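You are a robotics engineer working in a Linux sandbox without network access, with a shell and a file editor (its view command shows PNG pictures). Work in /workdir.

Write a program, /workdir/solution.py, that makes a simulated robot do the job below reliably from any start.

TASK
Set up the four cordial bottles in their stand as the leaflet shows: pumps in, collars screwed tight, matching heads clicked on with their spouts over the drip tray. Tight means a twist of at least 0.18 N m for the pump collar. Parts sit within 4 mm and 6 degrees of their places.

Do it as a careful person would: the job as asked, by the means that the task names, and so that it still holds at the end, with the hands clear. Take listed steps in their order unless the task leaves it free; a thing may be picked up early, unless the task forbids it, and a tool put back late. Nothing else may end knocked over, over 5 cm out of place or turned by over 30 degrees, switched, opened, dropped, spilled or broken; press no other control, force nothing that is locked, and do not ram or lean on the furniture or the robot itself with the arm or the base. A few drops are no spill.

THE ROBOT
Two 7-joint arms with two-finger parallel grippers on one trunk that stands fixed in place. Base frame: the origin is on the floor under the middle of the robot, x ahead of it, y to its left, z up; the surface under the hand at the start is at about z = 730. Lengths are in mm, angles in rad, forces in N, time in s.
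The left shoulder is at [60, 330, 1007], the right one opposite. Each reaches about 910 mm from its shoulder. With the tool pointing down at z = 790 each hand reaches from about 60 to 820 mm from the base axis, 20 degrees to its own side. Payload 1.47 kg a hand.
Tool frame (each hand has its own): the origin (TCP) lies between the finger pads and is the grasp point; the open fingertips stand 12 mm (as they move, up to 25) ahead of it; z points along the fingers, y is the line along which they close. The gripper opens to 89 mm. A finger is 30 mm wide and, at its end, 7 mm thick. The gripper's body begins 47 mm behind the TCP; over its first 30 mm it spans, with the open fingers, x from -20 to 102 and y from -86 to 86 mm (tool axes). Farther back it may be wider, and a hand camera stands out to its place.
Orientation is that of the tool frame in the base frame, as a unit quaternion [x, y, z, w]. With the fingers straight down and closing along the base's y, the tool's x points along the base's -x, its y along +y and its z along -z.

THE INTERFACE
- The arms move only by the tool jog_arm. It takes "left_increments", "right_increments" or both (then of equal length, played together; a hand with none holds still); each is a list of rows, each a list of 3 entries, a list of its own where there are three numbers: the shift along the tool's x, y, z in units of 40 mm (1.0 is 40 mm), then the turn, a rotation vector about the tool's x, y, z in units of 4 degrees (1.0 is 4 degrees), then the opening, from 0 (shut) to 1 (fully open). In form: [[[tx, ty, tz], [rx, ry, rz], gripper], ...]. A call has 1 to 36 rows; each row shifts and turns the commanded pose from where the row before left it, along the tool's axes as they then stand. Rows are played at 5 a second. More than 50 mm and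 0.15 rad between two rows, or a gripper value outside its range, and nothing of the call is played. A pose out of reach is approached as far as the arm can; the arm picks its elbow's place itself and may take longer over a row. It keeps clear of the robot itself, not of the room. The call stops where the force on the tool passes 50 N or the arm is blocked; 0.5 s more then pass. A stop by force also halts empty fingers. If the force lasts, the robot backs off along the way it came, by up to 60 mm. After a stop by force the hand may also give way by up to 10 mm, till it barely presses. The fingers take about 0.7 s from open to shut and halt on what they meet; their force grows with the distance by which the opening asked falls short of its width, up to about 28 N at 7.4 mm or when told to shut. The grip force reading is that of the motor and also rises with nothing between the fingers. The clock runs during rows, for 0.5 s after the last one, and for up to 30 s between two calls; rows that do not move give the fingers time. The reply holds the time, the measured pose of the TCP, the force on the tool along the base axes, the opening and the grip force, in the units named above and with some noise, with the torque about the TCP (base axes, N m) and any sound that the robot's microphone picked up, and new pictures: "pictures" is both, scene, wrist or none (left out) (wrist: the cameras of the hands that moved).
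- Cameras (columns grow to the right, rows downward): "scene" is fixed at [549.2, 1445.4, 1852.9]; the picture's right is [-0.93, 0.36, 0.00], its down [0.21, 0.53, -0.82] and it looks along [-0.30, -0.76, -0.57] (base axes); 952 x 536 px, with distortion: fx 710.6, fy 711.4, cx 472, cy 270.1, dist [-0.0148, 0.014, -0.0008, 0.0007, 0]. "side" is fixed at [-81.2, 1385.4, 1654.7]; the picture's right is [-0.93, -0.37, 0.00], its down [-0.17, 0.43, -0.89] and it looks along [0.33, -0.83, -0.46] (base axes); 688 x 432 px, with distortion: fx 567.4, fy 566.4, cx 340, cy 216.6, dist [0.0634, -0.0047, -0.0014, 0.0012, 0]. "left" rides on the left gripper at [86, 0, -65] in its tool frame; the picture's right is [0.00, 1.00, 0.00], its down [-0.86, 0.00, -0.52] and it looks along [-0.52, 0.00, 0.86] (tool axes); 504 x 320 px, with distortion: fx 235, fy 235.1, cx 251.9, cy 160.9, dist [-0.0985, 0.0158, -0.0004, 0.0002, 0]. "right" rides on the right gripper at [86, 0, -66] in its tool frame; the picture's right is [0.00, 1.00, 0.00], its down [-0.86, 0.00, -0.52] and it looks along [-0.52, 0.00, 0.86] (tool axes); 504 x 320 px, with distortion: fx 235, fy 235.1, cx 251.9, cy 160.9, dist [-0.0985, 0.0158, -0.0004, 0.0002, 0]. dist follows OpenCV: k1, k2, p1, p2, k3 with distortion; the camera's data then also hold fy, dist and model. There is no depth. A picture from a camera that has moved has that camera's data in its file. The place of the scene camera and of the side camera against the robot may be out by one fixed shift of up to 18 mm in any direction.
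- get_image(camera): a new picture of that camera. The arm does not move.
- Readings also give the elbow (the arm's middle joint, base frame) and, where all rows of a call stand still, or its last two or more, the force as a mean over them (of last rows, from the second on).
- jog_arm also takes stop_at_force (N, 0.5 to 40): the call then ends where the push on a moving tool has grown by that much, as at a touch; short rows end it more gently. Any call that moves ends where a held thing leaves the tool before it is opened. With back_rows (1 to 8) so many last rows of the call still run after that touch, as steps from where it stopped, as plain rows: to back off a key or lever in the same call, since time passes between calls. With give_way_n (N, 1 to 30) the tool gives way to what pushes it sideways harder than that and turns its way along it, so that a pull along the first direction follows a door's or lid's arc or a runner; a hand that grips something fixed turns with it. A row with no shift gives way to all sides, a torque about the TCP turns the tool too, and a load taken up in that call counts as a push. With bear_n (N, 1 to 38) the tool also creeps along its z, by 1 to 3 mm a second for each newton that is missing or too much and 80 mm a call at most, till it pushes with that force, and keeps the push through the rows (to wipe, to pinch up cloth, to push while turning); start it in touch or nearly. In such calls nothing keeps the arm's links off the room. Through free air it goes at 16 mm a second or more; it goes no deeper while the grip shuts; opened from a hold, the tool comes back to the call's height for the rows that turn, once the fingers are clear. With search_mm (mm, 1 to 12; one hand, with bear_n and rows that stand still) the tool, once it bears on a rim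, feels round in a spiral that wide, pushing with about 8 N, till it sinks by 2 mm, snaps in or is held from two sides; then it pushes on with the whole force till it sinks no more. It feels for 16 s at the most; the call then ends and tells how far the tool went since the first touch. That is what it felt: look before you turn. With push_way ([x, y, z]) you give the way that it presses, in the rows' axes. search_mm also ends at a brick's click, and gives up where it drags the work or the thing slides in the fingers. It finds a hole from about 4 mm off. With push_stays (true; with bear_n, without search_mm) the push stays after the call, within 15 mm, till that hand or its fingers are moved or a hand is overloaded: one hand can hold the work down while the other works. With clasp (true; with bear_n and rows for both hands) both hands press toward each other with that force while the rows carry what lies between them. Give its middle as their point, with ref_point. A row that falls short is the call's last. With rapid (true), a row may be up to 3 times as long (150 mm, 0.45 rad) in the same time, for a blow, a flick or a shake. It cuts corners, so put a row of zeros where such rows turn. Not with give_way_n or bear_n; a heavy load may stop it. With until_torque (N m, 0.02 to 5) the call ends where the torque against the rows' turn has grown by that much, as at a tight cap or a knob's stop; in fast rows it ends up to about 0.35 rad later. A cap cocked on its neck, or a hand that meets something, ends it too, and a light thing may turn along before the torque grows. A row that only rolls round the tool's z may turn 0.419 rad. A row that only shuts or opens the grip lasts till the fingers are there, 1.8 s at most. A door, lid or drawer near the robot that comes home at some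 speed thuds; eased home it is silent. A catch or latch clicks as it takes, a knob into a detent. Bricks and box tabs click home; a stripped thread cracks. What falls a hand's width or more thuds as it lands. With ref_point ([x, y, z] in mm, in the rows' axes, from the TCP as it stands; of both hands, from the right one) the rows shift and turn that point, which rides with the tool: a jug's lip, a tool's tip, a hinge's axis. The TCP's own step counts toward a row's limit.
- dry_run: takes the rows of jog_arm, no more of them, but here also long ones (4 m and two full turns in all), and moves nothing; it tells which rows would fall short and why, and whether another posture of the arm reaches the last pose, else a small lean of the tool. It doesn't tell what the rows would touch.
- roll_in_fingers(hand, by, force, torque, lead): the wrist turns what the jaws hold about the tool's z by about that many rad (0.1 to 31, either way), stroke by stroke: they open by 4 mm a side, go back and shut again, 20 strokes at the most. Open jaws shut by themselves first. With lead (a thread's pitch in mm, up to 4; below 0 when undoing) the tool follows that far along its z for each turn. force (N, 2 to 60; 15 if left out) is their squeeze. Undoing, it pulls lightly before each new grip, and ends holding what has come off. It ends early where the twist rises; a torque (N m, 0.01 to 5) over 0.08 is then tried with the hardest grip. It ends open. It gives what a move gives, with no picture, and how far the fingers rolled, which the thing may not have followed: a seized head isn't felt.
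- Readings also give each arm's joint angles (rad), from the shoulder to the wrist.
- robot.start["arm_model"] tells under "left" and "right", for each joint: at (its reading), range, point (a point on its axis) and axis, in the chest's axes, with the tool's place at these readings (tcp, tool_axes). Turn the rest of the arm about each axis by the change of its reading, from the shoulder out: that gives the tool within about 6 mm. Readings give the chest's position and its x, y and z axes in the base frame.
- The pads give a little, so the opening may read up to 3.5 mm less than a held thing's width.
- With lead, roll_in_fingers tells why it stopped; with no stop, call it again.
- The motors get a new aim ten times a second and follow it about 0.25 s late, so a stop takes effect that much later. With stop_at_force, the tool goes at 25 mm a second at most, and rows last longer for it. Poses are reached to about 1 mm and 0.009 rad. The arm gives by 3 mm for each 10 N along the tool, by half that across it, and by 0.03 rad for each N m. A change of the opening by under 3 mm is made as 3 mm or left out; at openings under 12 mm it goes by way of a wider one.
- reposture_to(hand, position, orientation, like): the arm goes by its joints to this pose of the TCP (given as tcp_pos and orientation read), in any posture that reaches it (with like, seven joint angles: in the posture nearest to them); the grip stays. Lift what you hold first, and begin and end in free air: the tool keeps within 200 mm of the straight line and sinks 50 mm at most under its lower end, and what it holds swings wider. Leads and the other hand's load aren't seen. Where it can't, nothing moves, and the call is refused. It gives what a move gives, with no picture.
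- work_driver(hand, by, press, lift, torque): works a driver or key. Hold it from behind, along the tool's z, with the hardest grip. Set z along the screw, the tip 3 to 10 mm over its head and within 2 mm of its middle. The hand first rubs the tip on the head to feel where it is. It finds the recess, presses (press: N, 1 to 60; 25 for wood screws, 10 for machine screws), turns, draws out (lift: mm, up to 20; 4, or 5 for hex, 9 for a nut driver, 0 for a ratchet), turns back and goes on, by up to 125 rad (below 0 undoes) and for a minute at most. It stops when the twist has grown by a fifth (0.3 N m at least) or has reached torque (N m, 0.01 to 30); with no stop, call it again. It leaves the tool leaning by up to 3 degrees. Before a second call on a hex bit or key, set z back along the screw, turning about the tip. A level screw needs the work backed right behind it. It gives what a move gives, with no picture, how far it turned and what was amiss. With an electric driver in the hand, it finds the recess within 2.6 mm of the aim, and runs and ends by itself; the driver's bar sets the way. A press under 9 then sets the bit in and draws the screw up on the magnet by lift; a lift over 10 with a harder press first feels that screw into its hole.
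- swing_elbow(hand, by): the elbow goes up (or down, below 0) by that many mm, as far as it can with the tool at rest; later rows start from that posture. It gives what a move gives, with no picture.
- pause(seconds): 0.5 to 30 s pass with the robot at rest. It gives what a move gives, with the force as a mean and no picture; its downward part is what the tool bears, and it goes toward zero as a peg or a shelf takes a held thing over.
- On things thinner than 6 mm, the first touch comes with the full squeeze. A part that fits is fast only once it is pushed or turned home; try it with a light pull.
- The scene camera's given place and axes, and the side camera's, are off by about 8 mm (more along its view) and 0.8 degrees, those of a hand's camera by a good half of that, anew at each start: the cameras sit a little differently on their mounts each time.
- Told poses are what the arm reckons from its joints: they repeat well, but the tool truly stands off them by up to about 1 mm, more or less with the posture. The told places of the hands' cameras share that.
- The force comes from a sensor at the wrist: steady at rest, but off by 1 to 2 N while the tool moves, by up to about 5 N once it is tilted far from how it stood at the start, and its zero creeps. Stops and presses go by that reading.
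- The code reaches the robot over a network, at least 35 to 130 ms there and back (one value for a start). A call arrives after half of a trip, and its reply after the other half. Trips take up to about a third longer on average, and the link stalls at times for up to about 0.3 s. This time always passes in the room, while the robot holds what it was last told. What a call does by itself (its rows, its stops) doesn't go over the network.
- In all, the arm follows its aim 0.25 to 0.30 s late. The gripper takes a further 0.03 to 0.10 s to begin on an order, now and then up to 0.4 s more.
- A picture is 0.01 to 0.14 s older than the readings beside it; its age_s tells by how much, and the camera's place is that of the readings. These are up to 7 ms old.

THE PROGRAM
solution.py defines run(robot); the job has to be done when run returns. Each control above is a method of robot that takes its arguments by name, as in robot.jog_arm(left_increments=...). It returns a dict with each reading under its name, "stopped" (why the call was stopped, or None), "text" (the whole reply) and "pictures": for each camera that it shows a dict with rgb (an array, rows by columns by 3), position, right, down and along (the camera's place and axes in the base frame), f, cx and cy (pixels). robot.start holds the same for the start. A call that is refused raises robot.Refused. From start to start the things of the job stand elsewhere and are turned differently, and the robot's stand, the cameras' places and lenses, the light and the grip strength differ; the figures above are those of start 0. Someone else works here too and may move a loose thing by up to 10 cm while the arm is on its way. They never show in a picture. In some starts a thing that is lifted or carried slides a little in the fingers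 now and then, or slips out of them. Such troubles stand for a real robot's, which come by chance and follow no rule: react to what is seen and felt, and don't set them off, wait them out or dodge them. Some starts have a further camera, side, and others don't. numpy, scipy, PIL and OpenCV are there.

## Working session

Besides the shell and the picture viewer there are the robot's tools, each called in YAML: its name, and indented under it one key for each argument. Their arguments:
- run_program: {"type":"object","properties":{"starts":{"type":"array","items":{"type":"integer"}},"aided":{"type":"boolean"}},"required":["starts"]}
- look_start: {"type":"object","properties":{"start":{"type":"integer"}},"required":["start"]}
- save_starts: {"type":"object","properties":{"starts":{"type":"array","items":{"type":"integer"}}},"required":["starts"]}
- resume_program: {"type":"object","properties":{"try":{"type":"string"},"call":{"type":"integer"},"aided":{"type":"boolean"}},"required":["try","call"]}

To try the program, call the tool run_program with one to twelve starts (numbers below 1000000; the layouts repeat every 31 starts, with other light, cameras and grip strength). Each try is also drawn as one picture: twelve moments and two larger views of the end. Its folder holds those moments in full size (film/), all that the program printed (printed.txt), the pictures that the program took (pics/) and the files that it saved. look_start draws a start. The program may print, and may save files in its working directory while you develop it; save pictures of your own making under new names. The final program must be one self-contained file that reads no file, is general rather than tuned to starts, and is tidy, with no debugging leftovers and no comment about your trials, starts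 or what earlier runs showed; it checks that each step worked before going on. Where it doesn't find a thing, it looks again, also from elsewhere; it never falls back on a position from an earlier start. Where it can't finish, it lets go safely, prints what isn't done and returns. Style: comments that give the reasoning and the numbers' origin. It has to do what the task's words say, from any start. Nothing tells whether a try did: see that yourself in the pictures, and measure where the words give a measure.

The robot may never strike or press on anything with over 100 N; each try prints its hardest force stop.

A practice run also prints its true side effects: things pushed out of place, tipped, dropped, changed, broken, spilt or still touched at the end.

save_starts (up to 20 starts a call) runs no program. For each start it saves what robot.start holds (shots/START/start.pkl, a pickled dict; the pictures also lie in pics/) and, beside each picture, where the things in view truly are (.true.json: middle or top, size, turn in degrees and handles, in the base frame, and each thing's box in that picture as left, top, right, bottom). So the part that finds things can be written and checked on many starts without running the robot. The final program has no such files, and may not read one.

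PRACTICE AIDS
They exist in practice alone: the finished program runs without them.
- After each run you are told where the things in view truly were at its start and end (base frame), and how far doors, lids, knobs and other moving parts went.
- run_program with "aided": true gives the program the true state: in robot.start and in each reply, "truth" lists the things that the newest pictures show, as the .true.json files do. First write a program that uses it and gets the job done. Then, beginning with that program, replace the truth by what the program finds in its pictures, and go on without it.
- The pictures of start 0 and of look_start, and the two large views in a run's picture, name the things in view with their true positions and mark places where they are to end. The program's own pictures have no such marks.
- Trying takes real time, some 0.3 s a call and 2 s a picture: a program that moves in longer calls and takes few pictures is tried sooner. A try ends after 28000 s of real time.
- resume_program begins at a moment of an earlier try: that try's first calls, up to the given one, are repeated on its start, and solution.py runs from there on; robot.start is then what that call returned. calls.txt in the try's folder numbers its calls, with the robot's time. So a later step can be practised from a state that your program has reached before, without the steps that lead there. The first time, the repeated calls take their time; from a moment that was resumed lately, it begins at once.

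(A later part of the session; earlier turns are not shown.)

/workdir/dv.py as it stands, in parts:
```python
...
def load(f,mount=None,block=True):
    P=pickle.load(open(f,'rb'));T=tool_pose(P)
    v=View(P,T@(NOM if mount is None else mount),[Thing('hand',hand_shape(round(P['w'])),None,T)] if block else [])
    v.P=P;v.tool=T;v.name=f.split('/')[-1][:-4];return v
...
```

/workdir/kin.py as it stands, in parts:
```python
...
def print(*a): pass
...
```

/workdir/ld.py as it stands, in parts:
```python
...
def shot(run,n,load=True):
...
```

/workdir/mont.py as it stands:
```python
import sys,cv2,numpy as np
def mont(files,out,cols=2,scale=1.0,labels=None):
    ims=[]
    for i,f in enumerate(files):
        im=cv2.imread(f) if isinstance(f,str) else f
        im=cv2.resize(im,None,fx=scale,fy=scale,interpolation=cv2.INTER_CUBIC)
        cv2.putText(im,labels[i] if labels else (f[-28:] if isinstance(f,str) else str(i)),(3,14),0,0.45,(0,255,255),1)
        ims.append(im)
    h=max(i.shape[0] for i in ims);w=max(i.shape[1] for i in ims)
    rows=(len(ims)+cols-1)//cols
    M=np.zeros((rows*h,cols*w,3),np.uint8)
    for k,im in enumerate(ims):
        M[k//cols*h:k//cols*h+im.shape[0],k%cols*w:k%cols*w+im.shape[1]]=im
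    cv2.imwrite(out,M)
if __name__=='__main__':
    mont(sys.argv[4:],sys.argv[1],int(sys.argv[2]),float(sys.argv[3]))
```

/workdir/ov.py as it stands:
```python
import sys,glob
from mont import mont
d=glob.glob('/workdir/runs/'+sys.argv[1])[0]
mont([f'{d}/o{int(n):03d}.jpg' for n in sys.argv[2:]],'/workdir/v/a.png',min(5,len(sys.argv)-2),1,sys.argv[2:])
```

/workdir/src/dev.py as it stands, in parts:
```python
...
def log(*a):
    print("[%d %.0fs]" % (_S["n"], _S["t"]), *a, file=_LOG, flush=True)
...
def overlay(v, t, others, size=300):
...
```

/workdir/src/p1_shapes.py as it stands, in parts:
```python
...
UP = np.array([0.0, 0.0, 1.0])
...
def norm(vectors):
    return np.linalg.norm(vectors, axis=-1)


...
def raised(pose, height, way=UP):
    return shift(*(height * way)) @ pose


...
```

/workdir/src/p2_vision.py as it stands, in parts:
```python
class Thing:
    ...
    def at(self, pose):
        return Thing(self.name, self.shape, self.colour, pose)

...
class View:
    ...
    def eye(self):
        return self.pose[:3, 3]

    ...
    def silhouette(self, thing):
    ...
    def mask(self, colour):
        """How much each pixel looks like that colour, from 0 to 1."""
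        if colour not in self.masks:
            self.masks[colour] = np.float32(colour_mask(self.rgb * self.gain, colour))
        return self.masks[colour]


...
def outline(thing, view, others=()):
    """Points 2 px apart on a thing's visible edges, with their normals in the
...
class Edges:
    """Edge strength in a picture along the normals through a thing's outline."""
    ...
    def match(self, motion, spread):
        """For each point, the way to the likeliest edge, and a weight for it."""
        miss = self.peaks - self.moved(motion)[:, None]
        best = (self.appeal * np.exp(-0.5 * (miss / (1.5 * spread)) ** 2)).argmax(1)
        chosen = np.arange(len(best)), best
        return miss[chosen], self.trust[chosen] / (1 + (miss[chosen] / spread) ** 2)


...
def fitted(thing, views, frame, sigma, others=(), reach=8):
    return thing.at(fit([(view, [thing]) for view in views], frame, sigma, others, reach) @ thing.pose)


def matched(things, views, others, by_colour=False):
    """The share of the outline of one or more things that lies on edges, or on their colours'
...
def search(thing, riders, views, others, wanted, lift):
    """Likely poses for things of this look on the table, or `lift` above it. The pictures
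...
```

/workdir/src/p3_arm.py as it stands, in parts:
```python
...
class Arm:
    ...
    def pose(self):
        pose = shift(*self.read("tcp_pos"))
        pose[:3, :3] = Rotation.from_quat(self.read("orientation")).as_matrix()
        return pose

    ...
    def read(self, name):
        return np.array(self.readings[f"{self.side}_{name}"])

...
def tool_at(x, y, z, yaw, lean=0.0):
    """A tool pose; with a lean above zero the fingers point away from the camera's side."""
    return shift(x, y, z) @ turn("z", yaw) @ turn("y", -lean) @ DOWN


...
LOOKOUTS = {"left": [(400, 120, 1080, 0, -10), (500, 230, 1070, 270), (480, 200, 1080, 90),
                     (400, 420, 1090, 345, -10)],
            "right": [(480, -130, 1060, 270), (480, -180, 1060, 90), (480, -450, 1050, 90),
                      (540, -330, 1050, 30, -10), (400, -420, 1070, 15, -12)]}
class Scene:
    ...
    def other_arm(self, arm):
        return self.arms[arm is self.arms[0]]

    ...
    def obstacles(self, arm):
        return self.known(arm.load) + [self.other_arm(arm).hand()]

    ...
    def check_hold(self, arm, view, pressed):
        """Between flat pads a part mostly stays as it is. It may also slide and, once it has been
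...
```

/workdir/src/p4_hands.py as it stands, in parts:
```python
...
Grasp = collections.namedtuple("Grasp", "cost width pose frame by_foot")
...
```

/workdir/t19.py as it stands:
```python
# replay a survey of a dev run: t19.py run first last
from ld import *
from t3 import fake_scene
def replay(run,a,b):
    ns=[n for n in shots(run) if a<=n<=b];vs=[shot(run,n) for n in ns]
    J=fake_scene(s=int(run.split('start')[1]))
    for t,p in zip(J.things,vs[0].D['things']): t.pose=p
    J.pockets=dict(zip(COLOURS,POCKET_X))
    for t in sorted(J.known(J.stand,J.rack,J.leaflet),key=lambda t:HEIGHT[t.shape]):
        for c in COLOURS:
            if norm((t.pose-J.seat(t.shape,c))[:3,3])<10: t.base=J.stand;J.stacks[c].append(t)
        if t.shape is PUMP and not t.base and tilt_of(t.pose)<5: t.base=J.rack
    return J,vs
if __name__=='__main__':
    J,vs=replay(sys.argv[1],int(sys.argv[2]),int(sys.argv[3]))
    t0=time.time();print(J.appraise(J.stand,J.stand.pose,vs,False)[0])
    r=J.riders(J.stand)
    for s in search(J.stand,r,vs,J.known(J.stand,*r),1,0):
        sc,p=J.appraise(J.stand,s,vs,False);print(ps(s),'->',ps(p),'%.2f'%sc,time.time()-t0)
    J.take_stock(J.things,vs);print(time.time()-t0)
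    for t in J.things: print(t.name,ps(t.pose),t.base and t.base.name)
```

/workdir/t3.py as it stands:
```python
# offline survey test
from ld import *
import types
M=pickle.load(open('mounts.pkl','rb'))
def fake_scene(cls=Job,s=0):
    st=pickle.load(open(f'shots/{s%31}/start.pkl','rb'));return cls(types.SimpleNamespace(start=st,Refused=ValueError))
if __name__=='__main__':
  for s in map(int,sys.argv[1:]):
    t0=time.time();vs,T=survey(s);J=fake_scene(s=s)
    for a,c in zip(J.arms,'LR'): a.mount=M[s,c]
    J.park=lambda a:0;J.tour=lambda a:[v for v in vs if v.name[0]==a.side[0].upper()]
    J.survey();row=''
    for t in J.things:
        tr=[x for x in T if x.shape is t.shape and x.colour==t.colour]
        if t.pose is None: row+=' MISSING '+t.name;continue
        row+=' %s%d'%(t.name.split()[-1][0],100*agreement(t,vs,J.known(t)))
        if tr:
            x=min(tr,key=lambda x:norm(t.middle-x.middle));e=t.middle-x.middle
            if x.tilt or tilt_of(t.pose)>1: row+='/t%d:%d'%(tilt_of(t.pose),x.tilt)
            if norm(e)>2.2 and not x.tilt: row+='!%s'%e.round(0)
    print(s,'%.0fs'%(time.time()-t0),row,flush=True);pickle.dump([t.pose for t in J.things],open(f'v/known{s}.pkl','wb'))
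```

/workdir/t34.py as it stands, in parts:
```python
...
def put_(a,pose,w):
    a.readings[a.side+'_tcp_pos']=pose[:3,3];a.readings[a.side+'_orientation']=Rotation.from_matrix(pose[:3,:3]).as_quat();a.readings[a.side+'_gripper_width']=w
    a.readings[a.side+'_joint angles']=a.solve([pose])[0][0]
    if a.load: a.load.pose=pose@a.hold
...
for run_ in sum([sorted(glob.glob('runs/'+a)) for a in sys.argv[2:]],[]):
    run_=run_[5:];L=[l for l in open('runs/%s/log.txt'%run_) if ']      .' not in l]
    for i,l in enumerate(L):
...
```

```bash
cd /workdir && grep -n "hold#2[5678] " runs/025_start207/log.txt | cut -c1-200; awk -F'[[ ]' '$2>=160 && $2<=168' runs/025_start207/log.txt | grep '\]      \.' | cut -c1-150; python3 ov.py 025_start207 26 27 28 30; echo; grep -H "hold#" runs/0{18,19,20,23,24,25}_*/log.txt | python3 -c "
import sys,re
last=None
for l in sys.stdin:
    m=re.search(r'ERR \[(.*?)\]',l);c=re.search(r'change \[(.*?) \|',l)
    e=[float(x) for x in m[1].split()] if m else [99]
    ch=max(abs(float(x)) for x in c[1].split())
    big=max(map(abs,e))>3.5
    if (big and last!=l[:18]) or ch>2.5: print(re.sub(r'vs nominal \[.*?\]|/log.txt|runs/','',l.strip())[:170])
    last=l[:18] if big else None
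"
```

```text
259:[161 344s]   hold#25 red bottle change [1.0 -0.2 -0.0 | -0.0 0.0 1.3] vs nominal [0.9 -0.2 -0.0 | 0.0 0.1 1.3] agr 0.27 ERR [ 0.2  0.5 21.6] tilt 2
266:[166 354s]   hold#26 red bottle change [0.9 0.1 0.0 | -0.0 0.0 -0.4] vs nominal [1.8 -0.1 -0.0 | 0.0 0.1 1.0] agr 0.36 ERR [-0.2  1.4 21.9] tilt 2
271:[169 357s]   hold#28 red bottle change [0.2 0.1 -0.0 | -0.0 -0.0 0.3] vs nominal [2.0 -0.0 -0.0 | 0.0 0.1 1.3] agr 0.27 ERR [ 0.2  1.5 20.8] tilt 2
[160 344s]      . l jog_  (584.0 270.7 906.9 y-177.9 t0.5) w 52.0 F [ 0.3 -0.7 -0.3] T [0.1  0.07 0.01] 
[161 344s]      . l jog_  (584.1 270.6 906.5 y-178.1 t0.5) w 52.0 F [ 0.4 -0.6 -0.4] T [0.08 0.08 0.01] 
[162 348s]      . l repo  (518.3 113.3 917.9 y85.2 t0.2) w 52.0 F [ 0.6 -0.1 -0.1] T [0.01 0.1  0.01] 
[163 350s]      . l repo  (541.0 35.7 918.8 y85.4 t0.2) w 52.0 F [ 0.6 -0.3 -0.1] T [0.05 0.11 0.01] 
[164 352s]      . l repo  (613.1 11.5 951.0 y85.4 t0.2) w 52.0 F [ 0.6 -0.6  0.1] T [0.08 0.1  0.01] 
[165 353s]      . l repo  (658.4 8.6 969.4 y85.4 t0.2) w 52.0 F [ 0.2 -0.4 -0.6] T [0.05 0.03 0.02] 
[166 354s]      . l jog_  (658.5 8.6 969.8 y85.4 t0.2) w 52.0 F [ 0.4 -0.3 -0.1] T [0.04 0.08 0.01] 
[167 355s]      . l repo  (656.6 14.0 916.9 y85.8 t0.3) w 52.0 F [ 0.4 -0.2 -0.1] T [0.03 0.07 0.02] 
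[168 356s]      . l jog_  (656.0 15.3 906.7 y86.0 t0.7) w 52.0 F [0.9 2.1 2.5] T [ 0.28 -0.03  0.07] 

018_start63:[65 144s]   hold#12 red bottle change [-1.2 -0.1 -7.9 | -0.0 -0.0 1.0]  agr 0.46 ERR [ 1.  -0.1  1.2] tilt 0
018_start63:[88 174s]   hold#20 green bottle change [-0.3 -0.0 -5.4 | -0.0 0.0 -0.2]  agr 0.33 ERR [ 0.6 -0.3  0.3] tilt 0
018_start63:[372 850s]   hold#167 yellow head change [0.5 0.0 0.0 | 0.0 0.0 -0.1]  agr 0.57 ERR far
018_start63:[448 946s]   hold#191 green head change [-1.8 0.1 4.8 | 0.0 0.0 -0.3]  agr 0.43 ERR [ 0.1 -1.2 -0.5] tilt 0
018_start69:[109 208s]   hold#28 yellow bottle change [-0.3 0.2 -4.9 | 0.0 -0.0 -0.4]  agr 0.43 ERR [0.6 0.2 0.9] tilt 0
018_start72:[80 182s]   hold#6 teal bottle change [0.1 -0.1 -4.5 | -0.0 0.0 0.2]  agr 0.33 ERR [ 0.4 -0.1  0.7] tilt 0
018_start72:[680 1393s]   hold#229 yellow head change [0.5 -0.0 0.0 | 0.0 0.0 -0.1]  agr 0.52 ERR far
018_start75:[411 906s]   hold#140 pump change [0.5 -0.0 0.0 | -0.0 0.0 0.0]  agr 0.28 ERR [-3.2 -4.3 -2.1] tilt 5
018_start75:[523 1198s]   hold#176 pump change [-0.9 -0.1 5.8 | 0.0 0.0 -0.0]  agr 0.44 ERR [-9.6 -1.1 -2.9] tilt 21
018_start75:[609 1402s]   hold#222 pump change [0.8 -0.1 0.0 | -0.0 -0.0 -0.0]  agr 0.44 ERR [ 4.   1.4 -1.7] tilt 6
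018_start75:[623 1439s]   hold#228 pump change [0.4 -0.0 -1.9 | -0.0 -0.0 -0.0]  agr 0.45 ERR [ 2.8 -0.4 -4.1] tilt 5
018_start75:[672 1558s]   hold#243 pump change [0.1 -0.1 0.0 | -0.0 -0.0 -0.0]  agr 0.45 ERR [ 2.7  1.  -3.8] tilt 6
018_start75:[683 1572s]   hold#249 pump change [-3.8 -0.1 4.1 | 0.0 -9.3 0.0]  agr 0.55 ERR [0.9 0.1 0.4] tilt 8
018_start75:[691 1583s]   hold#258 pump change [-0.4 0.2 -0.0 | -0.0 0.0 0.0]  agr 0.35 ERR [ 2.9  3.7 -0.2] tilt 2
018_start75:[714 1645s]   hold#270 pump change [0.3 -0.0 -3.1 | -0.0 -0.0 -0.0]  agr 0.50 ERR [ 1.8 -0.8 -3.2] tilt 12
018_start76:[69 150s]   hold#14 red bottle change [0.5 0.2 -0.0 | -0.0 0.0 0.8]  agr 0.30 ERR [-3.8 -1.8 -1.4] tilt 3
018_start79:[482 1036s]   hold#194 green head change [-2.1 -0.0 -0.0 | -0.0 0.0 0.6]  agr 0.43 ERR [0.1 1.6 4.8] tilt 4
018_start79:[577 1142s]   hold#222 yellow head change [0.6 0.0 0.0 | 0.0 0.0 0.4]  agr 0.56 ERR far
019_start109:[484 1043s]   hold#203 yellow head change [1.0 -0.0 0.0 | -0.0 -0.0 0.4]  agr 0.50 ERR far
019_start111:[487 977s]   hold#203 yellow head change [0.2 -0.0 0.0 | -0.0 0.0 -0.3]  agr 0.50 ERR far
019_start114:[126 267s]   hold#22 red bottle change [0.2 0.1 -5.1 | 0.0 -0.0 -0.1]  agr 0.55 ERR [0.1 0.1 0.8] tilt 30
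019_start114:[550 1180s]   hold#205 yellow head change [0.2 0.1 0.0 | 0.0 0.0 -0.1]  agr 0.61 ERR far
019_start115:[543 1135s]   hold#212 yellow head change [-0.2 -0.0 -0.0 | 0.0 0.0 -0.5]  agr 0.48 ERR far
019_start119:[497 1069s]   hold#207 yellow head change [-0.1 0.0 -0.0 | 0.0 0.0 -0.4]  agr 0.57 ERR far
019_start121:[64 135s]   hold#12 red bottle change [-0.8 0.1 -3.2 | -0.0 0.0 -0.1]  agr 0.38 ERR [ 0.4 -0.3  1.5] tilt 1
019_start122:[423 972s]   hold#158 collar change [-1.4 -0.3 -0.0 | -0.0 0.0 -0.0]  agr 0.37 ERR [ 4.2 -1.2  2.8] tilt 0
019_start122:[435 991s]   hold#167 collar change [4.7 -0.1 -4.0 | -0.0 12.5 0.0]  agr 0.54 ERR [0.2 0.1 0.1] tilt 5
019_start122:[608 1281s]   hold#223 yellow head change [-0.0 0.1 0.0 | -0.0 0.0 1.2]  agr 0.54 ERR far
019_start75:[287 616s]   hold#125 collar change [-0.5 0.1 -0.0 | 0.0 0.0 0.0]  agr 0.30 ERR [ 5.2 -0.6  2.3] tilt 11
019_start75:[300 636s]   hold#134 collar change [3.2 -0.1 -3.5 | 0.0 -7.3 0.0]  agr 0.49 ERR [ 1.8  0.  -1.1] tilt 8
019_start75:[490 1007s]   hold#211 yellow head change [0.6 -0.1 0.0 | 0.0 0.0 0.7]  agr 0.58 ERR far
019_start93:[399 906s]   hold#173 yellow head change [-0.7 0.0 1.1 | -0.0 0.0 0.5]  agr 0.53 ERR far
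019_start96:[67 138s]   hold#14 green bottle change [-1.2 -0.1 -5.6 | -0.0 -0.0 1.2]  agr 0.20 ERR [ 0.6 -1.   1.9] tilt 0
019_start96:[539 1206s]   hold#206 yellow head change [0.7 -0.1 0.0 | -0.0 0.0 -0.7]  agr 0.62 ERR far
019_start96:[627 1336s]   hold#234 teal head change [-1.4 -0.1 0.0 | 0.0 -0.0 -0.1]  agr 0.27 ERR [-4.4  3.   1.6] tilt 5
019_start97:[488 996s]   hold#203 yellow head change [0.0 0.0 -0.0 | 0.0 0.0 0.2]  agr 0.42 ERR far
019_start99:[83 166s]   hold#19 red bottle change [0.3 -0.0 0.0 | -0.0 0.0 0.5]  agr 0.38 ERR [-0.6  0.3 16.5] tilt 1
019_start99:[517 1036s]   hold#211 yellow head change [-1.1 0.0 1.5 | -0.0 0.0 -0.3]  agr 0.53 ERR far
020_start125:[362 827s]   hold#167 yellow head change [-0.0 0.0 -0.0 | 0.0 0.0 -0.3]  agr 0.55 ERR far
020_start126:[490 1002s]   hold#203 yellow head change [-0.9 0.0 0.9 | 0.0 0.0 -0.0]  agr 0.61 ERR far
020_start129:[145 288s]   hold#49 pump change [-1.1 -0.0 2.7 | -0.0 0.0 0.0]  agr 0.63 ERR [-0.3  0.2  2.8] tilt 0
020_start129:[165 325s]   hold#61 pump change [-1.1 -0.1 2.6 | -0.0 0.0 0.0]  agr 0.64 ERR [0.5 1.5 2.3] tilt 0
020_start129:[489 1101s]   hold#197 yellow head change [-1.0 0.0 1.7 | 0.0 0.0 0.7]  agr 0.59 ERR far
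020_start132:[480 1050s]   hold#199 yellow head change [0.4 -0.0 0.0 | -0.0 0.0 -0.3]  agr 0.44 ERR far
020_start135:[107 195s]   hold#30 yellow bottle change [-0.7 0.2 -2.9 | -0.0 -0.0 -0.3]  agr 0.52 ERR [ 0.3 -0.2  0.1] tilt 0
020_start135:[489 1046s]   hold#199 yellow head change [0.3 -0.0 0.0 | -0.0 0.0 0.4]  agr 0.51 ERR far
020_start136:[358 851s]   hold#152 collar change [2.7 -0.0 6.6 | 0.0 0.0 0.0]  agr 0.67 ERR [0.3 0.1 0.2] tilt 0
020_start136:[519 1122s]   hold#209 yellow head change [-0.1 -0.0 0.0 | 0.0 0.0 -0.2]  agr 0.53 ERR far
020_start139:[483 1038s]   hold#197 yellow head change [0.6 -0.0 0.0 | 0.0 -0.0 0.0]  agr 0.46 ERR far
020_start143:[486 1070s]   hold#203 yellow head change [0.2 0.0 0.0 | 0.0 0.0 0.1]  agr 0.50 ERR far
020_start144:[148 283s]   hold#50 pump change [0.9 0.1 -2.3 | 0.0 -0.0 -0.0]  agr 0.59 ERR [-1.6  0.2 -3.8] tilt 30
020_start144:[151 287s]   hold#53 pump change [-1.6 -0.1 2.8 | 0.0 -0.0 -0.0]  agr 0.54 ERR [-1.6  0.7 -0.1] tilt 0
020_start144:[531 1128s]   hold#218 yellow head change [0.1 -0.0 0.0 | 0.0 0.0 0.7]  agr 0.60 ERR far
020_start147:[107 198s]   hold#30 yellow bottle change [-1.0 -0.1 -3.2 | -0.0 -0.0 0.5]  agr 0.57 ERR [-0.8 -1.9  0.9] tilt 0
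020_start147:[164 303s]   hold#63 pump change [-0.7 0.0 2.7 | 0.0 0.0 0.0]  agr 0.60 ERR [ 1.  -1.5  2.8] tilt 0
020_start147:[482 1006s]   hold#206 yellow head change [-1.0 -0.1 2.0 | -0.0 0.0 -0.2]  agr 0.57 ERR far
020_start148:[530 1078s]   hold#217 yellow head change [0.1 -0.0 0.0 | 0.0 -0.0 0.4]  agr 0.68 ERR far
020_start149:[492 1033s]   hold#203 yellow head change [0.3 0.0 0.0 | 0.0 0.0 0.3]  agr 0.55 ERR far
023_start189:[108 208s]   hold#28 yellow bottle change [-1.6 -0.1 -3.4 | 0.0 0.0 0.9]  agr 0.55 ERR [-0.1  1.9  1.7] tilt 1
023_start189:[597 1240s]   hold#227 yellow head change [0.3 -0.0 0.0 | 0.0 0.0 -0.4]  agr 0.57 ERR far
023_start190:[124 229s]   hold#37 pump change [-0.5 -0.0 2.6 | -0.0 0.0 0.0]  agr 0.53 ERR [0.9 0.  2.6] tilt 0
023_start190:[499 1004s]   hold#203 yellow head change [0.5 -0.0 0.0 | 0.0 -0.0 0.0]  agr 0.45 ERR far
023_start193:[492 1044s]   hold#203 yellow head change [0.1 0.0 0.0 | -0.0 -0.0 0.1]  agr 0.47 ERR far
023_start195:[262 534s]   hold#105 collar change [-0.4 -0.0 3.6 | 0.0 -0.0 0.0]  agr 0.56 ERR [ 0.5 -0.1  0.6] tilt 0
023_start195:[518 1054s]   hold#212 yellow head change [0.3 0.1 0.0 | -0.0 0.0 0.5]  agr 0.60 ERR far
023_start196:[192 364s]   hold#51 pump change [-0.6 -0.0 2.6 | 0.0 0.0 -0.0]  agr 0.58 ERR [-0.6 -0.1  2.3] tilt 0
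023_start196:[260 481s]   hold#90 collar change [-1.4 -0.1 2.9 | -0.0 -0.0 0.0]  agr 0.61 ERR [1.1 0.4 3.7] tilt 3
023_start196:[616 1284s]   hold#222 yellow head change [0.9 -0.0 0.0 | 0.0 -0.0 -0.4]  agr 0.42 ERR far
023_start200:[407 982s]   hold#178 yellow head change [0.8 0.0 0.0 | 0.0 0.0 -0.1]  agr 0.51 ERR far
023_start203:[210 532s]   hold#37 red bottle change [0.0 -0.0 0.0 | 0.0 0.0 0.0]  agr 0.06 ERR far
023_start204:[331 771s]   hold#147 collar change [0.0 -0.2 0.0 | -0.0 -0.0 0.0]  agr 0.32 ERR [-1.4 -1.  -3.8] tilt 10
023_start204:[340 786s]   hold#155 collar change [-1.6 0.3 3.0 | -0.0 0.0 0.0]  agr 0.54 ERR [-0.9 -0.9 -1. ] tilt 3
023_start204:[504 1050s]   hold#211 yellow head change [-0.1 -0.1 0.0 | -0.0 0.0 0.6]  agr 0.45 ERR far
023_start208:[501 1091s]   hold#198 yellow head change [0.4 0.0 -0.0 | 0.0 0.0 -0.4]  agr 0.55 ERR far
023_start212:[274 611s]   hold#121 collar change [3.2 -0.1 -2.0 | 0.0 11.0 -0.0]  agr 0.57 ERR [-1.4  0.  -0.5] tilt 12
023_start212:[531 1168s]   hold#223 yellow head change [-0.2 -0.0 -0.0 | 0.0 0.0 0.4]  agr 0.54 ERR far
023_start215:[651 1334s]   hold#227 yellow head change [-0.0 0.0 0.0 | 0.0 0.0 0.1]  agr 0.54 ERR far
024_start218:[43 108s]   hold#4 yellow bottle change [0.3 0.2 -3.5 | -0.0 0.0 -0.6]  agr 0.59 ERR [ 0.8 -1.   0.9] tilt 0
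024_start218:[371 876s]   hold#167 yellow head change [0.1 -0.0 0.0 | -0.0 0.0 0.1]  agr 0.60 ERR far
024_start219:[492 1049s]   hold#203 yellow head change [-0.1 -0.1 0.0 | 0.0 -0.0 0.0]  agr 0.57 ERR far
024_start220:[41 109s]   hold#4 teal bottle change [0.2 0.1 -4.3 | -0.0 0.0 -0.3]  agr 0.35 ERR [ 0.2  0.2 -0.4] tilt 0
024_start220:[577 1226s]   hold#219 yellow head change [-0.2 0.0 0.0 | 0.0 0.0 0.1]  agr 0.59 ERR far
024_start221:[490 1042s]   hold#203 yellow head change [0.5 0.0 0.0 | 0.0 0.0 0.1]  agr 0.47 ERR far
024_start224:[135 258s]   hold#41 pump change [0.2 -0.0 -0.0 | -0.0 -0.0 -0.0]  agr 0.53 ERR [ 0.5 -0.6  3.9] tilt 0
024_start224:[490 1121s]   hold#199 yellow head change [-0.4 -0.1 -0.0 | -0.0 0.0 0.4]  agr 0.46 ERR far
024_start226:[419 940s]   hold#179 green head change [0.4 -0.0 2.7 | -0.0 0.0 0.1]  agr 0.49 ERR [ 3.  -0.5  3.5] tilt 2
024_start226:[558 1141s]   hold#219 yellow head change [0.3 -0.0 0.0 | -0.0 0.0 0.1]  agr 0.48 ERR far
024_start227:[633 1316s]   hold#217 yellow head change [-0.2 -0.1 0.0 | -0.0 0.0 0.2]  agr 0.59 ERR far
024_start231:[412 988s]   hold#175 yellow head change [-0.9 0.1 0.0 | 0.0 0.0 0.0]  agr 0.51 ERR far
024_start234:[143 306s]   hold#19 red bottle change [-1.1 0.0 -3.5 | 0.0 -0.0 0.2]  agr 0.54 ERR [-0.1 -1.3  1.4] tilt 0
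024_start234:[211 470s]   hold#36 green bottle change [0.5 -0.1 -7.7 | -0.0 -0.0 0.6]  agr 0.54 ERR [-0.1 -0.5 -0.2] tilt 0
024_start238:[659 1433s]   hold#219 yellow head change [0.4 0.0 0.0 | 0.0 0.0 0.7]  agr 0.65 ERR far
024_start239:[65 149s]   hold#12 green bottle change [-1.0 0.2 -5.9 | 0.0 0.0 -0.2]  agr 0.50 ERR [ 0.3 -0.2  0.9] tilt 1
024_start239:[303 664s]   hold#114 collar change [2.2 0.0 -1.4 | 0.0 0.0 0.0]  agr 0.55 ERR far
024_start239:[527 1245s]   hold#195 collar change [-2.5 -0.0 4.1 | 0.0 -8.1 0.0]  agr 0.56 ERR [-0.2 -0.4 -0.2] tilt 8
024_start239:[653 1460s]   hold#239 yellow head change [0.1 0.1 -0.0 | 0.0 0.0 0.4]  agr 0.57 ERR far
024_start246:[640 1376s]   hold#226 yellow head change [-0.1 -0.0 0.0 | -0.0 0.0 0.2]  agr 0.55 ERR far
025_start166:[172 325s]   hold#62 pump change [0.8 0.0 -4.0 | 0.0 -0.0 -0.0]  agr 0.54 ERR [ 0.1  0.3 -1.6] tilt 0
025_start166:[496 1083s]   hold#200 yellow head change [0.1 -0.0 0.0 | 0.0 0.0 -0.1]  agr 0.53 ERR far
025_start178:[122 253s]   hold#23 yellow bottle change [-0.2 -0.1 -7.0 | -0.0 -0.0 0.7]  agr 0.57 ERR [-0.5 -1.3 -0.2] tilt 0
025_start178:[479 1067s]   hold#194 yellow head change [0.4 -0.0 0.0 | -0.0 0.0 -0.0]  agr 0.57 ERR far
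025_start200:[83 174s]   hold#18 red bottle change [3.5 0.1 -0.7 | -0.0 -0.0 -0.2]  agr 0.13 ERR [-4.  -1.7  3.4] tilt 3
025_start200:[85 176s]   hold#20 red bottle change [-1.1 -0.1 -4.2 | 0.0 0.0 0.1]  agr 0.40 ERR [-3.  -0.6 -0.8] tilt 3
025_start200:[278 569s]   hold#113 collar change [-0.5 -0.1 4.4 | -0.0 -0.0 0.0]  agr 0.57 ERR [-0.5  0.4  0.9] tilt 0
025_start200:[393 933s]   hold#175 yellow head change [0.1 0.1 0.0 | 0.0 0.0 -0.0]  agr 0.53 ERR far
025_start203:[575 1286s]   hold#208 yellow head change [0.2 0.0 0.0 | -0.0 0.0 0.1]  agr 0.59 ERR far
025_start207:[143 319s]   hold#18 green bottle change [-1.1 0.1 -3.5 | -0.0 -0.0 1.0]  agr 0.25 ERR [ 0.4 -0.1  0.5] tilt 0
025_start207:[161 344s]   hold#25 red bottle change [1.0 -0.2 -0.0 | -0.0 0.0 1.3]  agr 0.27 ERR [ 0.2  0.5 21.6] tilt 2
025_start207:[178 369s]   hold#32 red bottle change [0.4 0.0 6.2 | -0.0 -0.0 -0.2]  agr 0.33 ERR [-0.3  1.2 27.8] tilt 0
025_start207:[641 1374s]   hold#224 yellow head change [0.1 -0.1 0.0 | -0.0 0.0 0.2]  agr 0.62 ERR far
025_start234:[472 1052s]   hold#171 collar change [0.0 -0.0 0.0 | 0.0 -0.0 -0.0]  agr 0.10 ERR [-4.3  1.7  3.1] tilt 0
025_start234:[734 1546s]   hold#264 yellow head change [-0.3 0.1 0.0 | 0.0 0.0 0.1]  agr 0.53 ERR far
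025_start238:[216 437s]   hold#36 yellow bottle change [0.4 0.3 -3.9 | 0.0 0.0 -0.5]  agr 0.50 ERR [0.4 1.4 0.7] tilt 0
025_start239:[261 561s]   hold#109 collar change [0.0 -0.0 0.0 | -0.0 -0.0 0.0]  agr 0.60 ERR [-0.8 -0.4 -3.6] tilt 0
```

View /workdir/v/a.png

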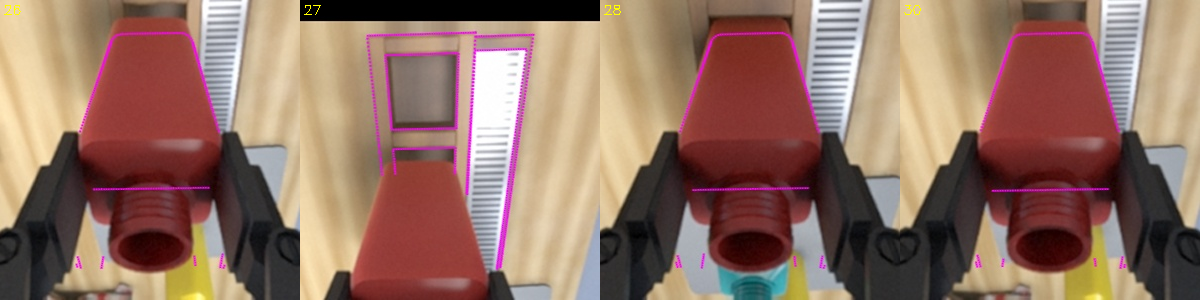

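```bash
cd /workdir && cat > t36.py <<'E'
# in-hand check: the belief is displaced upward (as if the part had slid down); t36.py kinds per_run globs
from t19 import *
import re,collections
def put_(a,pose,w):
    a.readings[a.side+'_tcp_pos']=pose[:3,3];a.readings[a.side+'_orientation']=Rotation.from_matrix(pose[:3,:3]).as_quat();a.readings[a.side+'_gripper_width']=w
def setup(r,n):
    J,_=replay(r,n,n);v=shot(r,n,False);arm=J.arms[v.D['side']=='right'];o=J.other_arm(arm);put_(arm,v.D['pose'],v.D['w']);put_(o,tool_at(*LOOKOUTS[o.side][-1]),89)
    arm.load=J.things[v.D['load']];arm.grasp=Grasp(*v.D['grasp']);return J,arm,v
if __name__=='__main__':
  rng=np.random.default_rng(0);RR=collections.defaultdict(list);tt=[];bad=[]
  for r in sum([sorted(glob.glob('runs/'+a)) for a in sys.argv[3:]],[]):
    r=r[5:]
    for kind in sys.argv[1].split(','):
        C=[]
        for l in open('runs/%s/log.txt'%r):
            m=re.match(r'\[(\d+).*hold#\d+ (\w+ )?%s change \[(.*?) \|.*ERR \[(.*?)\] tilt'%kind,l)
            if m and max(abs(float(x)) for x in m[3].split())<0.8 and max(abs(float(x)) for x in m[4].split())<2.5: C.append(int(m[1]))
        for n in rng.permutation(C)[:int(sys.argv[2])]:
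            J,arm,v=setup(r,n);p0=arm.load.pose;big=kind in('bottle','pump')
            for k,(lo,hi) in enumerate([(0,0),(2,6),(6,12)]+[(12,22),(22,35)]*big):
                d=rng.uniform(lo,hi);way=UP if rng.random()<0.6 else -arm.pose[:3,2];way=way-arm.pose[:3,1]*(way@arm.pose[:3,1])+arm.pose[:3,0]*rng.normal()*0.04
                arm.load.pose=raised(p0,d,way/norm(way));t0=time.time();J.check_hold(arm,v,False);tt.append(time.time()-t0);e=norm((arm.load.pose-p0)[:3,3]);RR[kind,k].append(e)
                if e>2.5: bad.append((r[4:],int(n),kind,round(d),round(e)))
  for kind in sys.argv[1].split(','): print(kind,[ '%d/%d'%((np.array(RR[kind,k])>2.5).sum(),len(RR[kind,k])) for k in range(5) if RR[kind,k]])
  print('cpu %.2f'%np.mean(tt));pickle.dump(bad,open('bad_%s.pkl'%sys.argv[1][:3],'wb'))
E
(timeout 570 python3 t36.py bottle,collar 1 '02[0345]_*' > o1.txt 2>&1 & timeout 570 python3 t36.py pump,head 1 '02[0345]_*' > o2.txt 2>&1; wait); tail -3 o1.txt o2.txt
```

```text
tail: option used in invalid context -- 3
```

```bash
cd /workdir && tail -n3 o1.txt o2.txt
```

```text
==> o1.txt <==
bottle ['0/43', '1/43', '4/43', '21/43', '43/43']
collar ['0/41', '2/41', '0/41']
cpu 0.09

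==> o2.txt <==
pump ['0/41', '12/41', '9/41', '15/41', '41/41']
head ['0/39', '1/39', '2/39']
cpu 0.12
```

```bash
cd /workdir && cat > t37.py <<'E'
# margin of the true hold over wrong ones
from t36 import *
rng=np.random.default_rng(0);RR=collections.defaultdict(list)
DS=(-30,-20,-12,-8,-5,-3,3,5,8,12,20,30)
for r in sum([sorted(glob.glob('runs/'+a)) for a in sys.argv[3:]],[]):
    r=r[5:]
    for kind in sys.argv[1].split(','):
        C=[]
        for l in open('runs/%s/log.txt'%r):
            m=re.match(r'\[(\d+).*hold#\d+ (\w+ )?%s change \[(.*?) \|.*ERR \[(.*?)\] tilt'%kind,l)
            if m and max(abs(float(x)) for x in m[3].split())<0.8 and max(abs(float(x)) for x in m[4].split())<2: C.append(int(m[1]))
        for n in rng.permutation(C)[:int(sys.argv[2])]:
            J,arm,v=setup(r,n);p=arm.load;O=J.obstacles(arm);way=-UP+arm.pose[:3,1]*arm.pose[2,1]
            def sc(d):
                g=fitted(p.at(raised(p.pose,d,way)),[v],p.pose@arm.grasp.frame,(0.7,0.2,0.7,0,0,0.02),O,4)
                return [np.nan]*3 if d and norm((g.pose-p.pose)[:3,3])<2.5 else (a:=matched(g,[v],O),b:=matched(g,[v],O,True),np.sqrt(a*b))
            s0=np.array(sc(0));RR[kind].append([s0-sc(d) for d in DS])
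for kind in RR:
    A=np.array(RR[kind]);print(kind,len(A),DS)
    for j,nm in enumerate(('edge','col','agr')):
        if j!=1:
          for q in (0,5,50): print('  ',nm,'p%-2d'%q,np.int32(100*np.nanpercentile(A[...,j],q,axis=0)))
E
(timeout 570 python3 t37.py bottle,collar 3 '02[0345]_*' > o1.txt 2>&1 & timeout 570 python3 t37.py pump,head 3 '02[0345]_*' > o2.txt 2>&1; wait); cat o1.txt o2.txt | tail -30
```

```text
bottle 129 (-30, -20, -12, -8, -5, -3, 3, 5, 8, 12, 20, 30)
   edge p0  [-17 -15  -6   0   0   1   0   2   6   7   6  11]
   edge p5  [-6  0  0  7  4  2  2 10 13 15 17 24]
   edge p50 [12 16 20 26 25 21 27 31 33 34 36 40]
   agr p0  [ -9  -9  -7  -1  -2   0 -13 -12   3   1   3   3]
   agr p5  [-3 -2  0  3  2  0 -4  5  8  8 12 16]
   agr p50 [ 9 12 14 15 11  9 13 16 20 22 26 30]
collar 123 (-30, -20, -12, -8, -5, -3, 3, 5, 8, 12, 20, 30)
   edge p0  [17 18 13  8 -1 22 19  3 10  7 13 13]
   edge p5  [29 26 29 18  9 29 24 19 19 25 21 29]
   edge p50 [52 48 48 47 40 45 37 43 46 46 37 44]
   agr p0  [19 19 13  7 -1 26 23  2 10  9 13 14]
   agr p5  [30 26 29 16  7 28 25 22 17 26 22 30]
   agr p50 [52 48 47 47 39 44 37 43 46 47 35 44]
pump 122 (-30, -20, -12, -8, -5, -3, 3, 5, 8, 12, 20, 30)
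   edge p0  [ 9  6  5 -4 -3 -4 -2 -4 -3 -2 10  8]
   edge p5  [16 15 14  7  0 -3 -2 -1  2  7 15 16]
   edge p50 [30 28 24 21 17 13  1  8 22 27 26 29]
   agr p0  [10  7  2 -3 -4 -3 -2 -5 -2 -2  9  8]
   agr p5  [14 13 11  7  1 -2 -2  0  1  8 12 11]
   agr p50 [26 24 21 18 13 11  0  6 17 22 22 25]
head 115 (-30, -20, -12, -8, -5, -3, 3, 5, 8, 12, 20, 30)
   edge p0  [-3 15  7 11  1 10 23  0 13 14 16 17]
   edge p5  [32 30 24 20  5 10 23  4 19 22 24 28]
   edge p50 [45 42 38 36 29 16 23 27 36 37 35 41]
   agr p0  [27 22 11  7  0  3 14 -1  1  6 10 17]
   agr p5  [34 27 19 16  5  4 14  1 16 21 26 29]
   agr p50 [47 45 34 31 23 11 14 22 32 36 42 44]
```

```bash
cd /workdir && python3 - <<'E'
s=open('t37.py').read()
s=s.replace("(a:=matched(g,[v],O),b:=matched(g,[v],O,True),np.sqrt(a*b))","(a:=matched(g,[v],O),(a-0.15)*(len(outline(g,v,O)[0])+20)/n0,a+iou(g))")
s=s.replace("            def sc(d):","""            n0=len(outline(p,v,O)[0])+20;M=(2*v.mask('pale' if kind=='pump' else p.colour).clip(0,1)-0.6)*v.clear;a0=(v.silhouette(p)*v.clear).sum()
            def iou(g): return (M*v.silhouette(g)).sum()/a0*0.5
            def sc(d):""").replace("('edge','col','agr')","('edge','cnt','iou')").replace("if j!=1","if j")
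open('t37.py','w').write(s)
E
(timeout 570 python3 t37.py bottle,collar 3 '02[0345]_*' > o1.txt 2>&1 & timeout 570 python3 t37.py pump,head 3 '02[0345]_*' > o2.txt 2>&1; wait); cat o1.txt o2.txt | grep -v p50 | tail -30
```

```text
bottle 129 (-30, -20, -12, -8, -5, -3, 3, 5, 8, 12, 20, 30)
   cnt p0  [-18 -14  -6  -1   0   1   0   2   4   4   1   9]
   cnt p5  [ 2  4  5  9  5  4  1  9 12 13 16 23]
   iou p0  [-16 -15  -6  -1   0   1   0   2   7   8   9  17]
   iou p5  [-3  0  0  7  4  2  2 11 15 16 25 35]
collar 123 (-30, -20, -12, -8, -5, -3, 3, 5, 8, 12, 20, 30)
   cnt p0  [13 18 12  9 -1 22 19  3 10  7 12 13]
   cnt p5  [28 27 29 18  9 29 24 19 19 25 20 29]
   iou p0  [14 11  4  5 -1 26 22  2 10  8 20 20]
   iou p5  [27 25 28 18  5 31 28 23 23 35 39 42]
pump 122 (-30, -20, -12, -8, -5, -3, 3, 5, 8, 12, 20, 30)
   cnt p0  [14  9  5 -3 -3 -4 -2 -4 -4 -3  9  6]
   cnt p5  [19 16 14  7  0 -2 -2 -1  1  7 14 14]
   iou p0  [-16   0   0  -5  -4  -4  -1  -2  -1   1   9   7]
   iou p5  [-4  5  8  6  0 -3 -1  0  5 12 16 14]
head 115 (-30, -20, -12, -8, -5, -3, 3, 5, 8, 12, 20, 30)
   cnt p0  [ 0 16  9 12  2 10 22  0 12 12 16 16]
   cnt p5  [31 30 25 21  6 10 22  4 18 22 23 29]
   iou p0  [45 32 24 12  2 10 22  0 12 16 27 39]
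   iou p5  [71 50 33 28  6 11 22  4 21 31 45 58]
```

```bash
cd /workdir && python3 - <<'E'
s=open('t37.py').read()
s=s.replace("RR[kind].append([s0-sc(d) for d in DS])","""RR[kind].append([s0-sc(d) for d in DS])
            if np.nanmin(np.array(RR[kind][-1])[:3,1])<0.04 and len(IM)<12:
                print(r,n,s0.round(2));IM+=[overlay(v,p,O),overlay(v,fitted(p.at(raised(p.pose,-20,way)),[v],p.pose@arm.grasp.frame,(0.7,0.2,0.7,0,0,0.02),O,4),O)]""")
s=s.replace("DS=(","IM=[];exec(re.search(r'def overlay.*?return im\\n',open('src/dev.py').read(),re.S)[0])\nDS=(")
s=s[:s.index("for kind in RR")]+"IM+=[IM[0]*0]*(12-len(IM));cv2.imwrite('v/a.png',np.vstack([np.hstack(IM[i:i+4]) for i in (0,4,8)]))\n"
open('t38.py','w').write(s)
E
timeout 570 python3 t38.py bottle 3 '02[0345]_*'
```

```text
020_start135 44 [0.39 0.23 0.97]
023_start203 104 [0.35 0.19 1.03]
023_start204 38 [0.34 0.19 0.96]
023_start212 86 [0.37 0.22 1.03]
024_start221 86 [0.49 0.34 1.18]
024_start226 67 [0.39 0.23 0.99]
```

View /workdir/v/a.png

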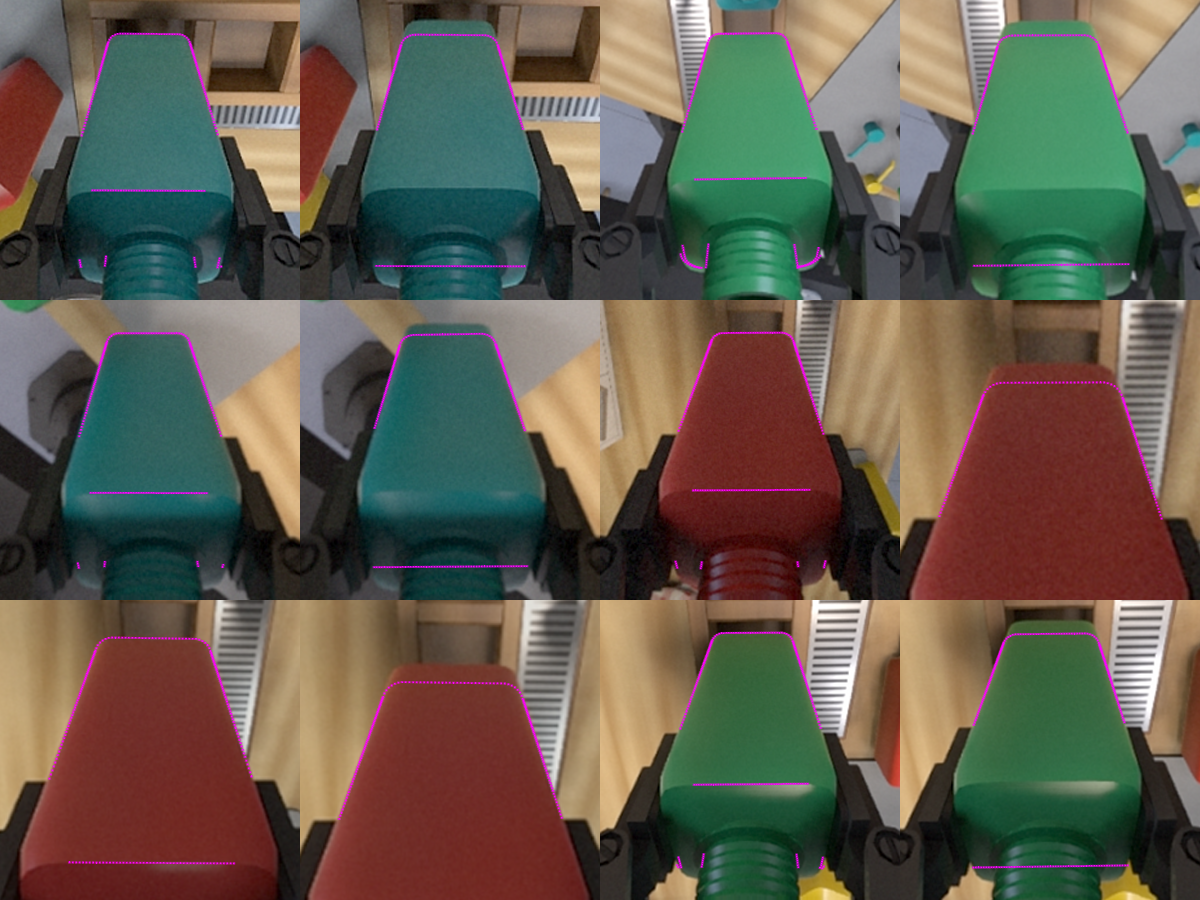

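```bash
cd /workdir && python3 - <<'E'
s=open('t37.py').read()
s=s.replace("(a:=matched(g,[v],O),(a-0.15)*(len(outline(g,v,O)[0])+20)/n0,a+iou(g))","(matched(g,[v],O,True),cross(g,True),cross(g,False))")
s=s.replace("            def sc(d):","""            def cross(g,col):
                e=Edges(g,v,O,2,col)
                if not len(e.points): return 0
                w=e.match(np.eye(4),1.3 if col else 0.8)[1];k=e.normals**2
                return np.mean(w@k/(k.sum(0)+10))
            def sc(d):""").replace("('edge','cnt','iou')","('col','xcol','xedge')").replace("if j:","if 1:")
open('t37.py','w').write(s)
E
(timeout 570 python3 t37.py bottle,collar 3 '02[0345]_*' > o1.txt 2>&1 & timeout 570 python3 t37.py pump,head 3 '02[0345]_*' > o2.txt 2>&1; wait); head -10 o1.txt; tail -n10 o1.txt | grep -v col\ p; grep -v col\ p o2.txt
```

```text
bottle 129 (-30, -20, -12, -8, -5, -3, 3, 5, 8, 12, 20, 30)
   col p0  [-16 -16 -12 -11  -9  -9 -32 -33 -19  -5  -1   0]
   col p5  [ -6  -4  -4  -4  -5  -4 -11  -3   0   0   3   5]
   col p50 [ 8  9 10  7  2  0  0  5 11 15 19 25]
   xcol p0  [-10 -13 -12  -7 -14  -7 -14 -16  -6   0   4   4]
   xcol p5  [-5 -6 -3 -2 -5 -5 -5 -1  2  4  8 10]
   xcol p50 [13 13 14 10  2  0  0  7 16 21 25 27]
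   xedge p0  [-7 -4 -7  0  0  1  0  0  8  9 11 17]
   xedge p5  [ 2  5  5  8  3  3  0 10 18 19 23 27]
   xedge p50 [16 18 18 21 17 15 24 27 32 34 37 42]
collar 123 (-30, -20, -12, -8, -5, -3, 3, 5, 8, 12, 20, 30)
   xedge p0  [25 22 21 13  0 26 27  4 11 11 16 22]
   xedge p5  [34 32 30 19  7 29 29 22 20 28 23 33]
   xedge p50 [52 47 47 48 43 46 42 43 46 45 35 46]
pump 122 (-30, -20, -12, -8, -5, -3, 3, 5, 8, 12, 20, 30)
   xedge p0  [10  9  8 -2 -5 -3 -2 -1  0  0 14 13]
   xedge p5  [17 18 14  7  0 -3  0  1  2  8 17 17]
   xedge p50 [30 29 25 21 11  7  3  9 22 28 28 30]
head 115 (-30, -20, -12, -8, -5, -3, 3, 5, 8, 12, 20, 30)
   xedge p0  [ 4 22 19 13  2  8 23  1 15 17 21 24]
   xedge p5  [34 29 25 19  4  8 23  6 19 25 27 32]
   xedge p50 [49 45 39 38 29 14 23 28 37 38 37 44]
```

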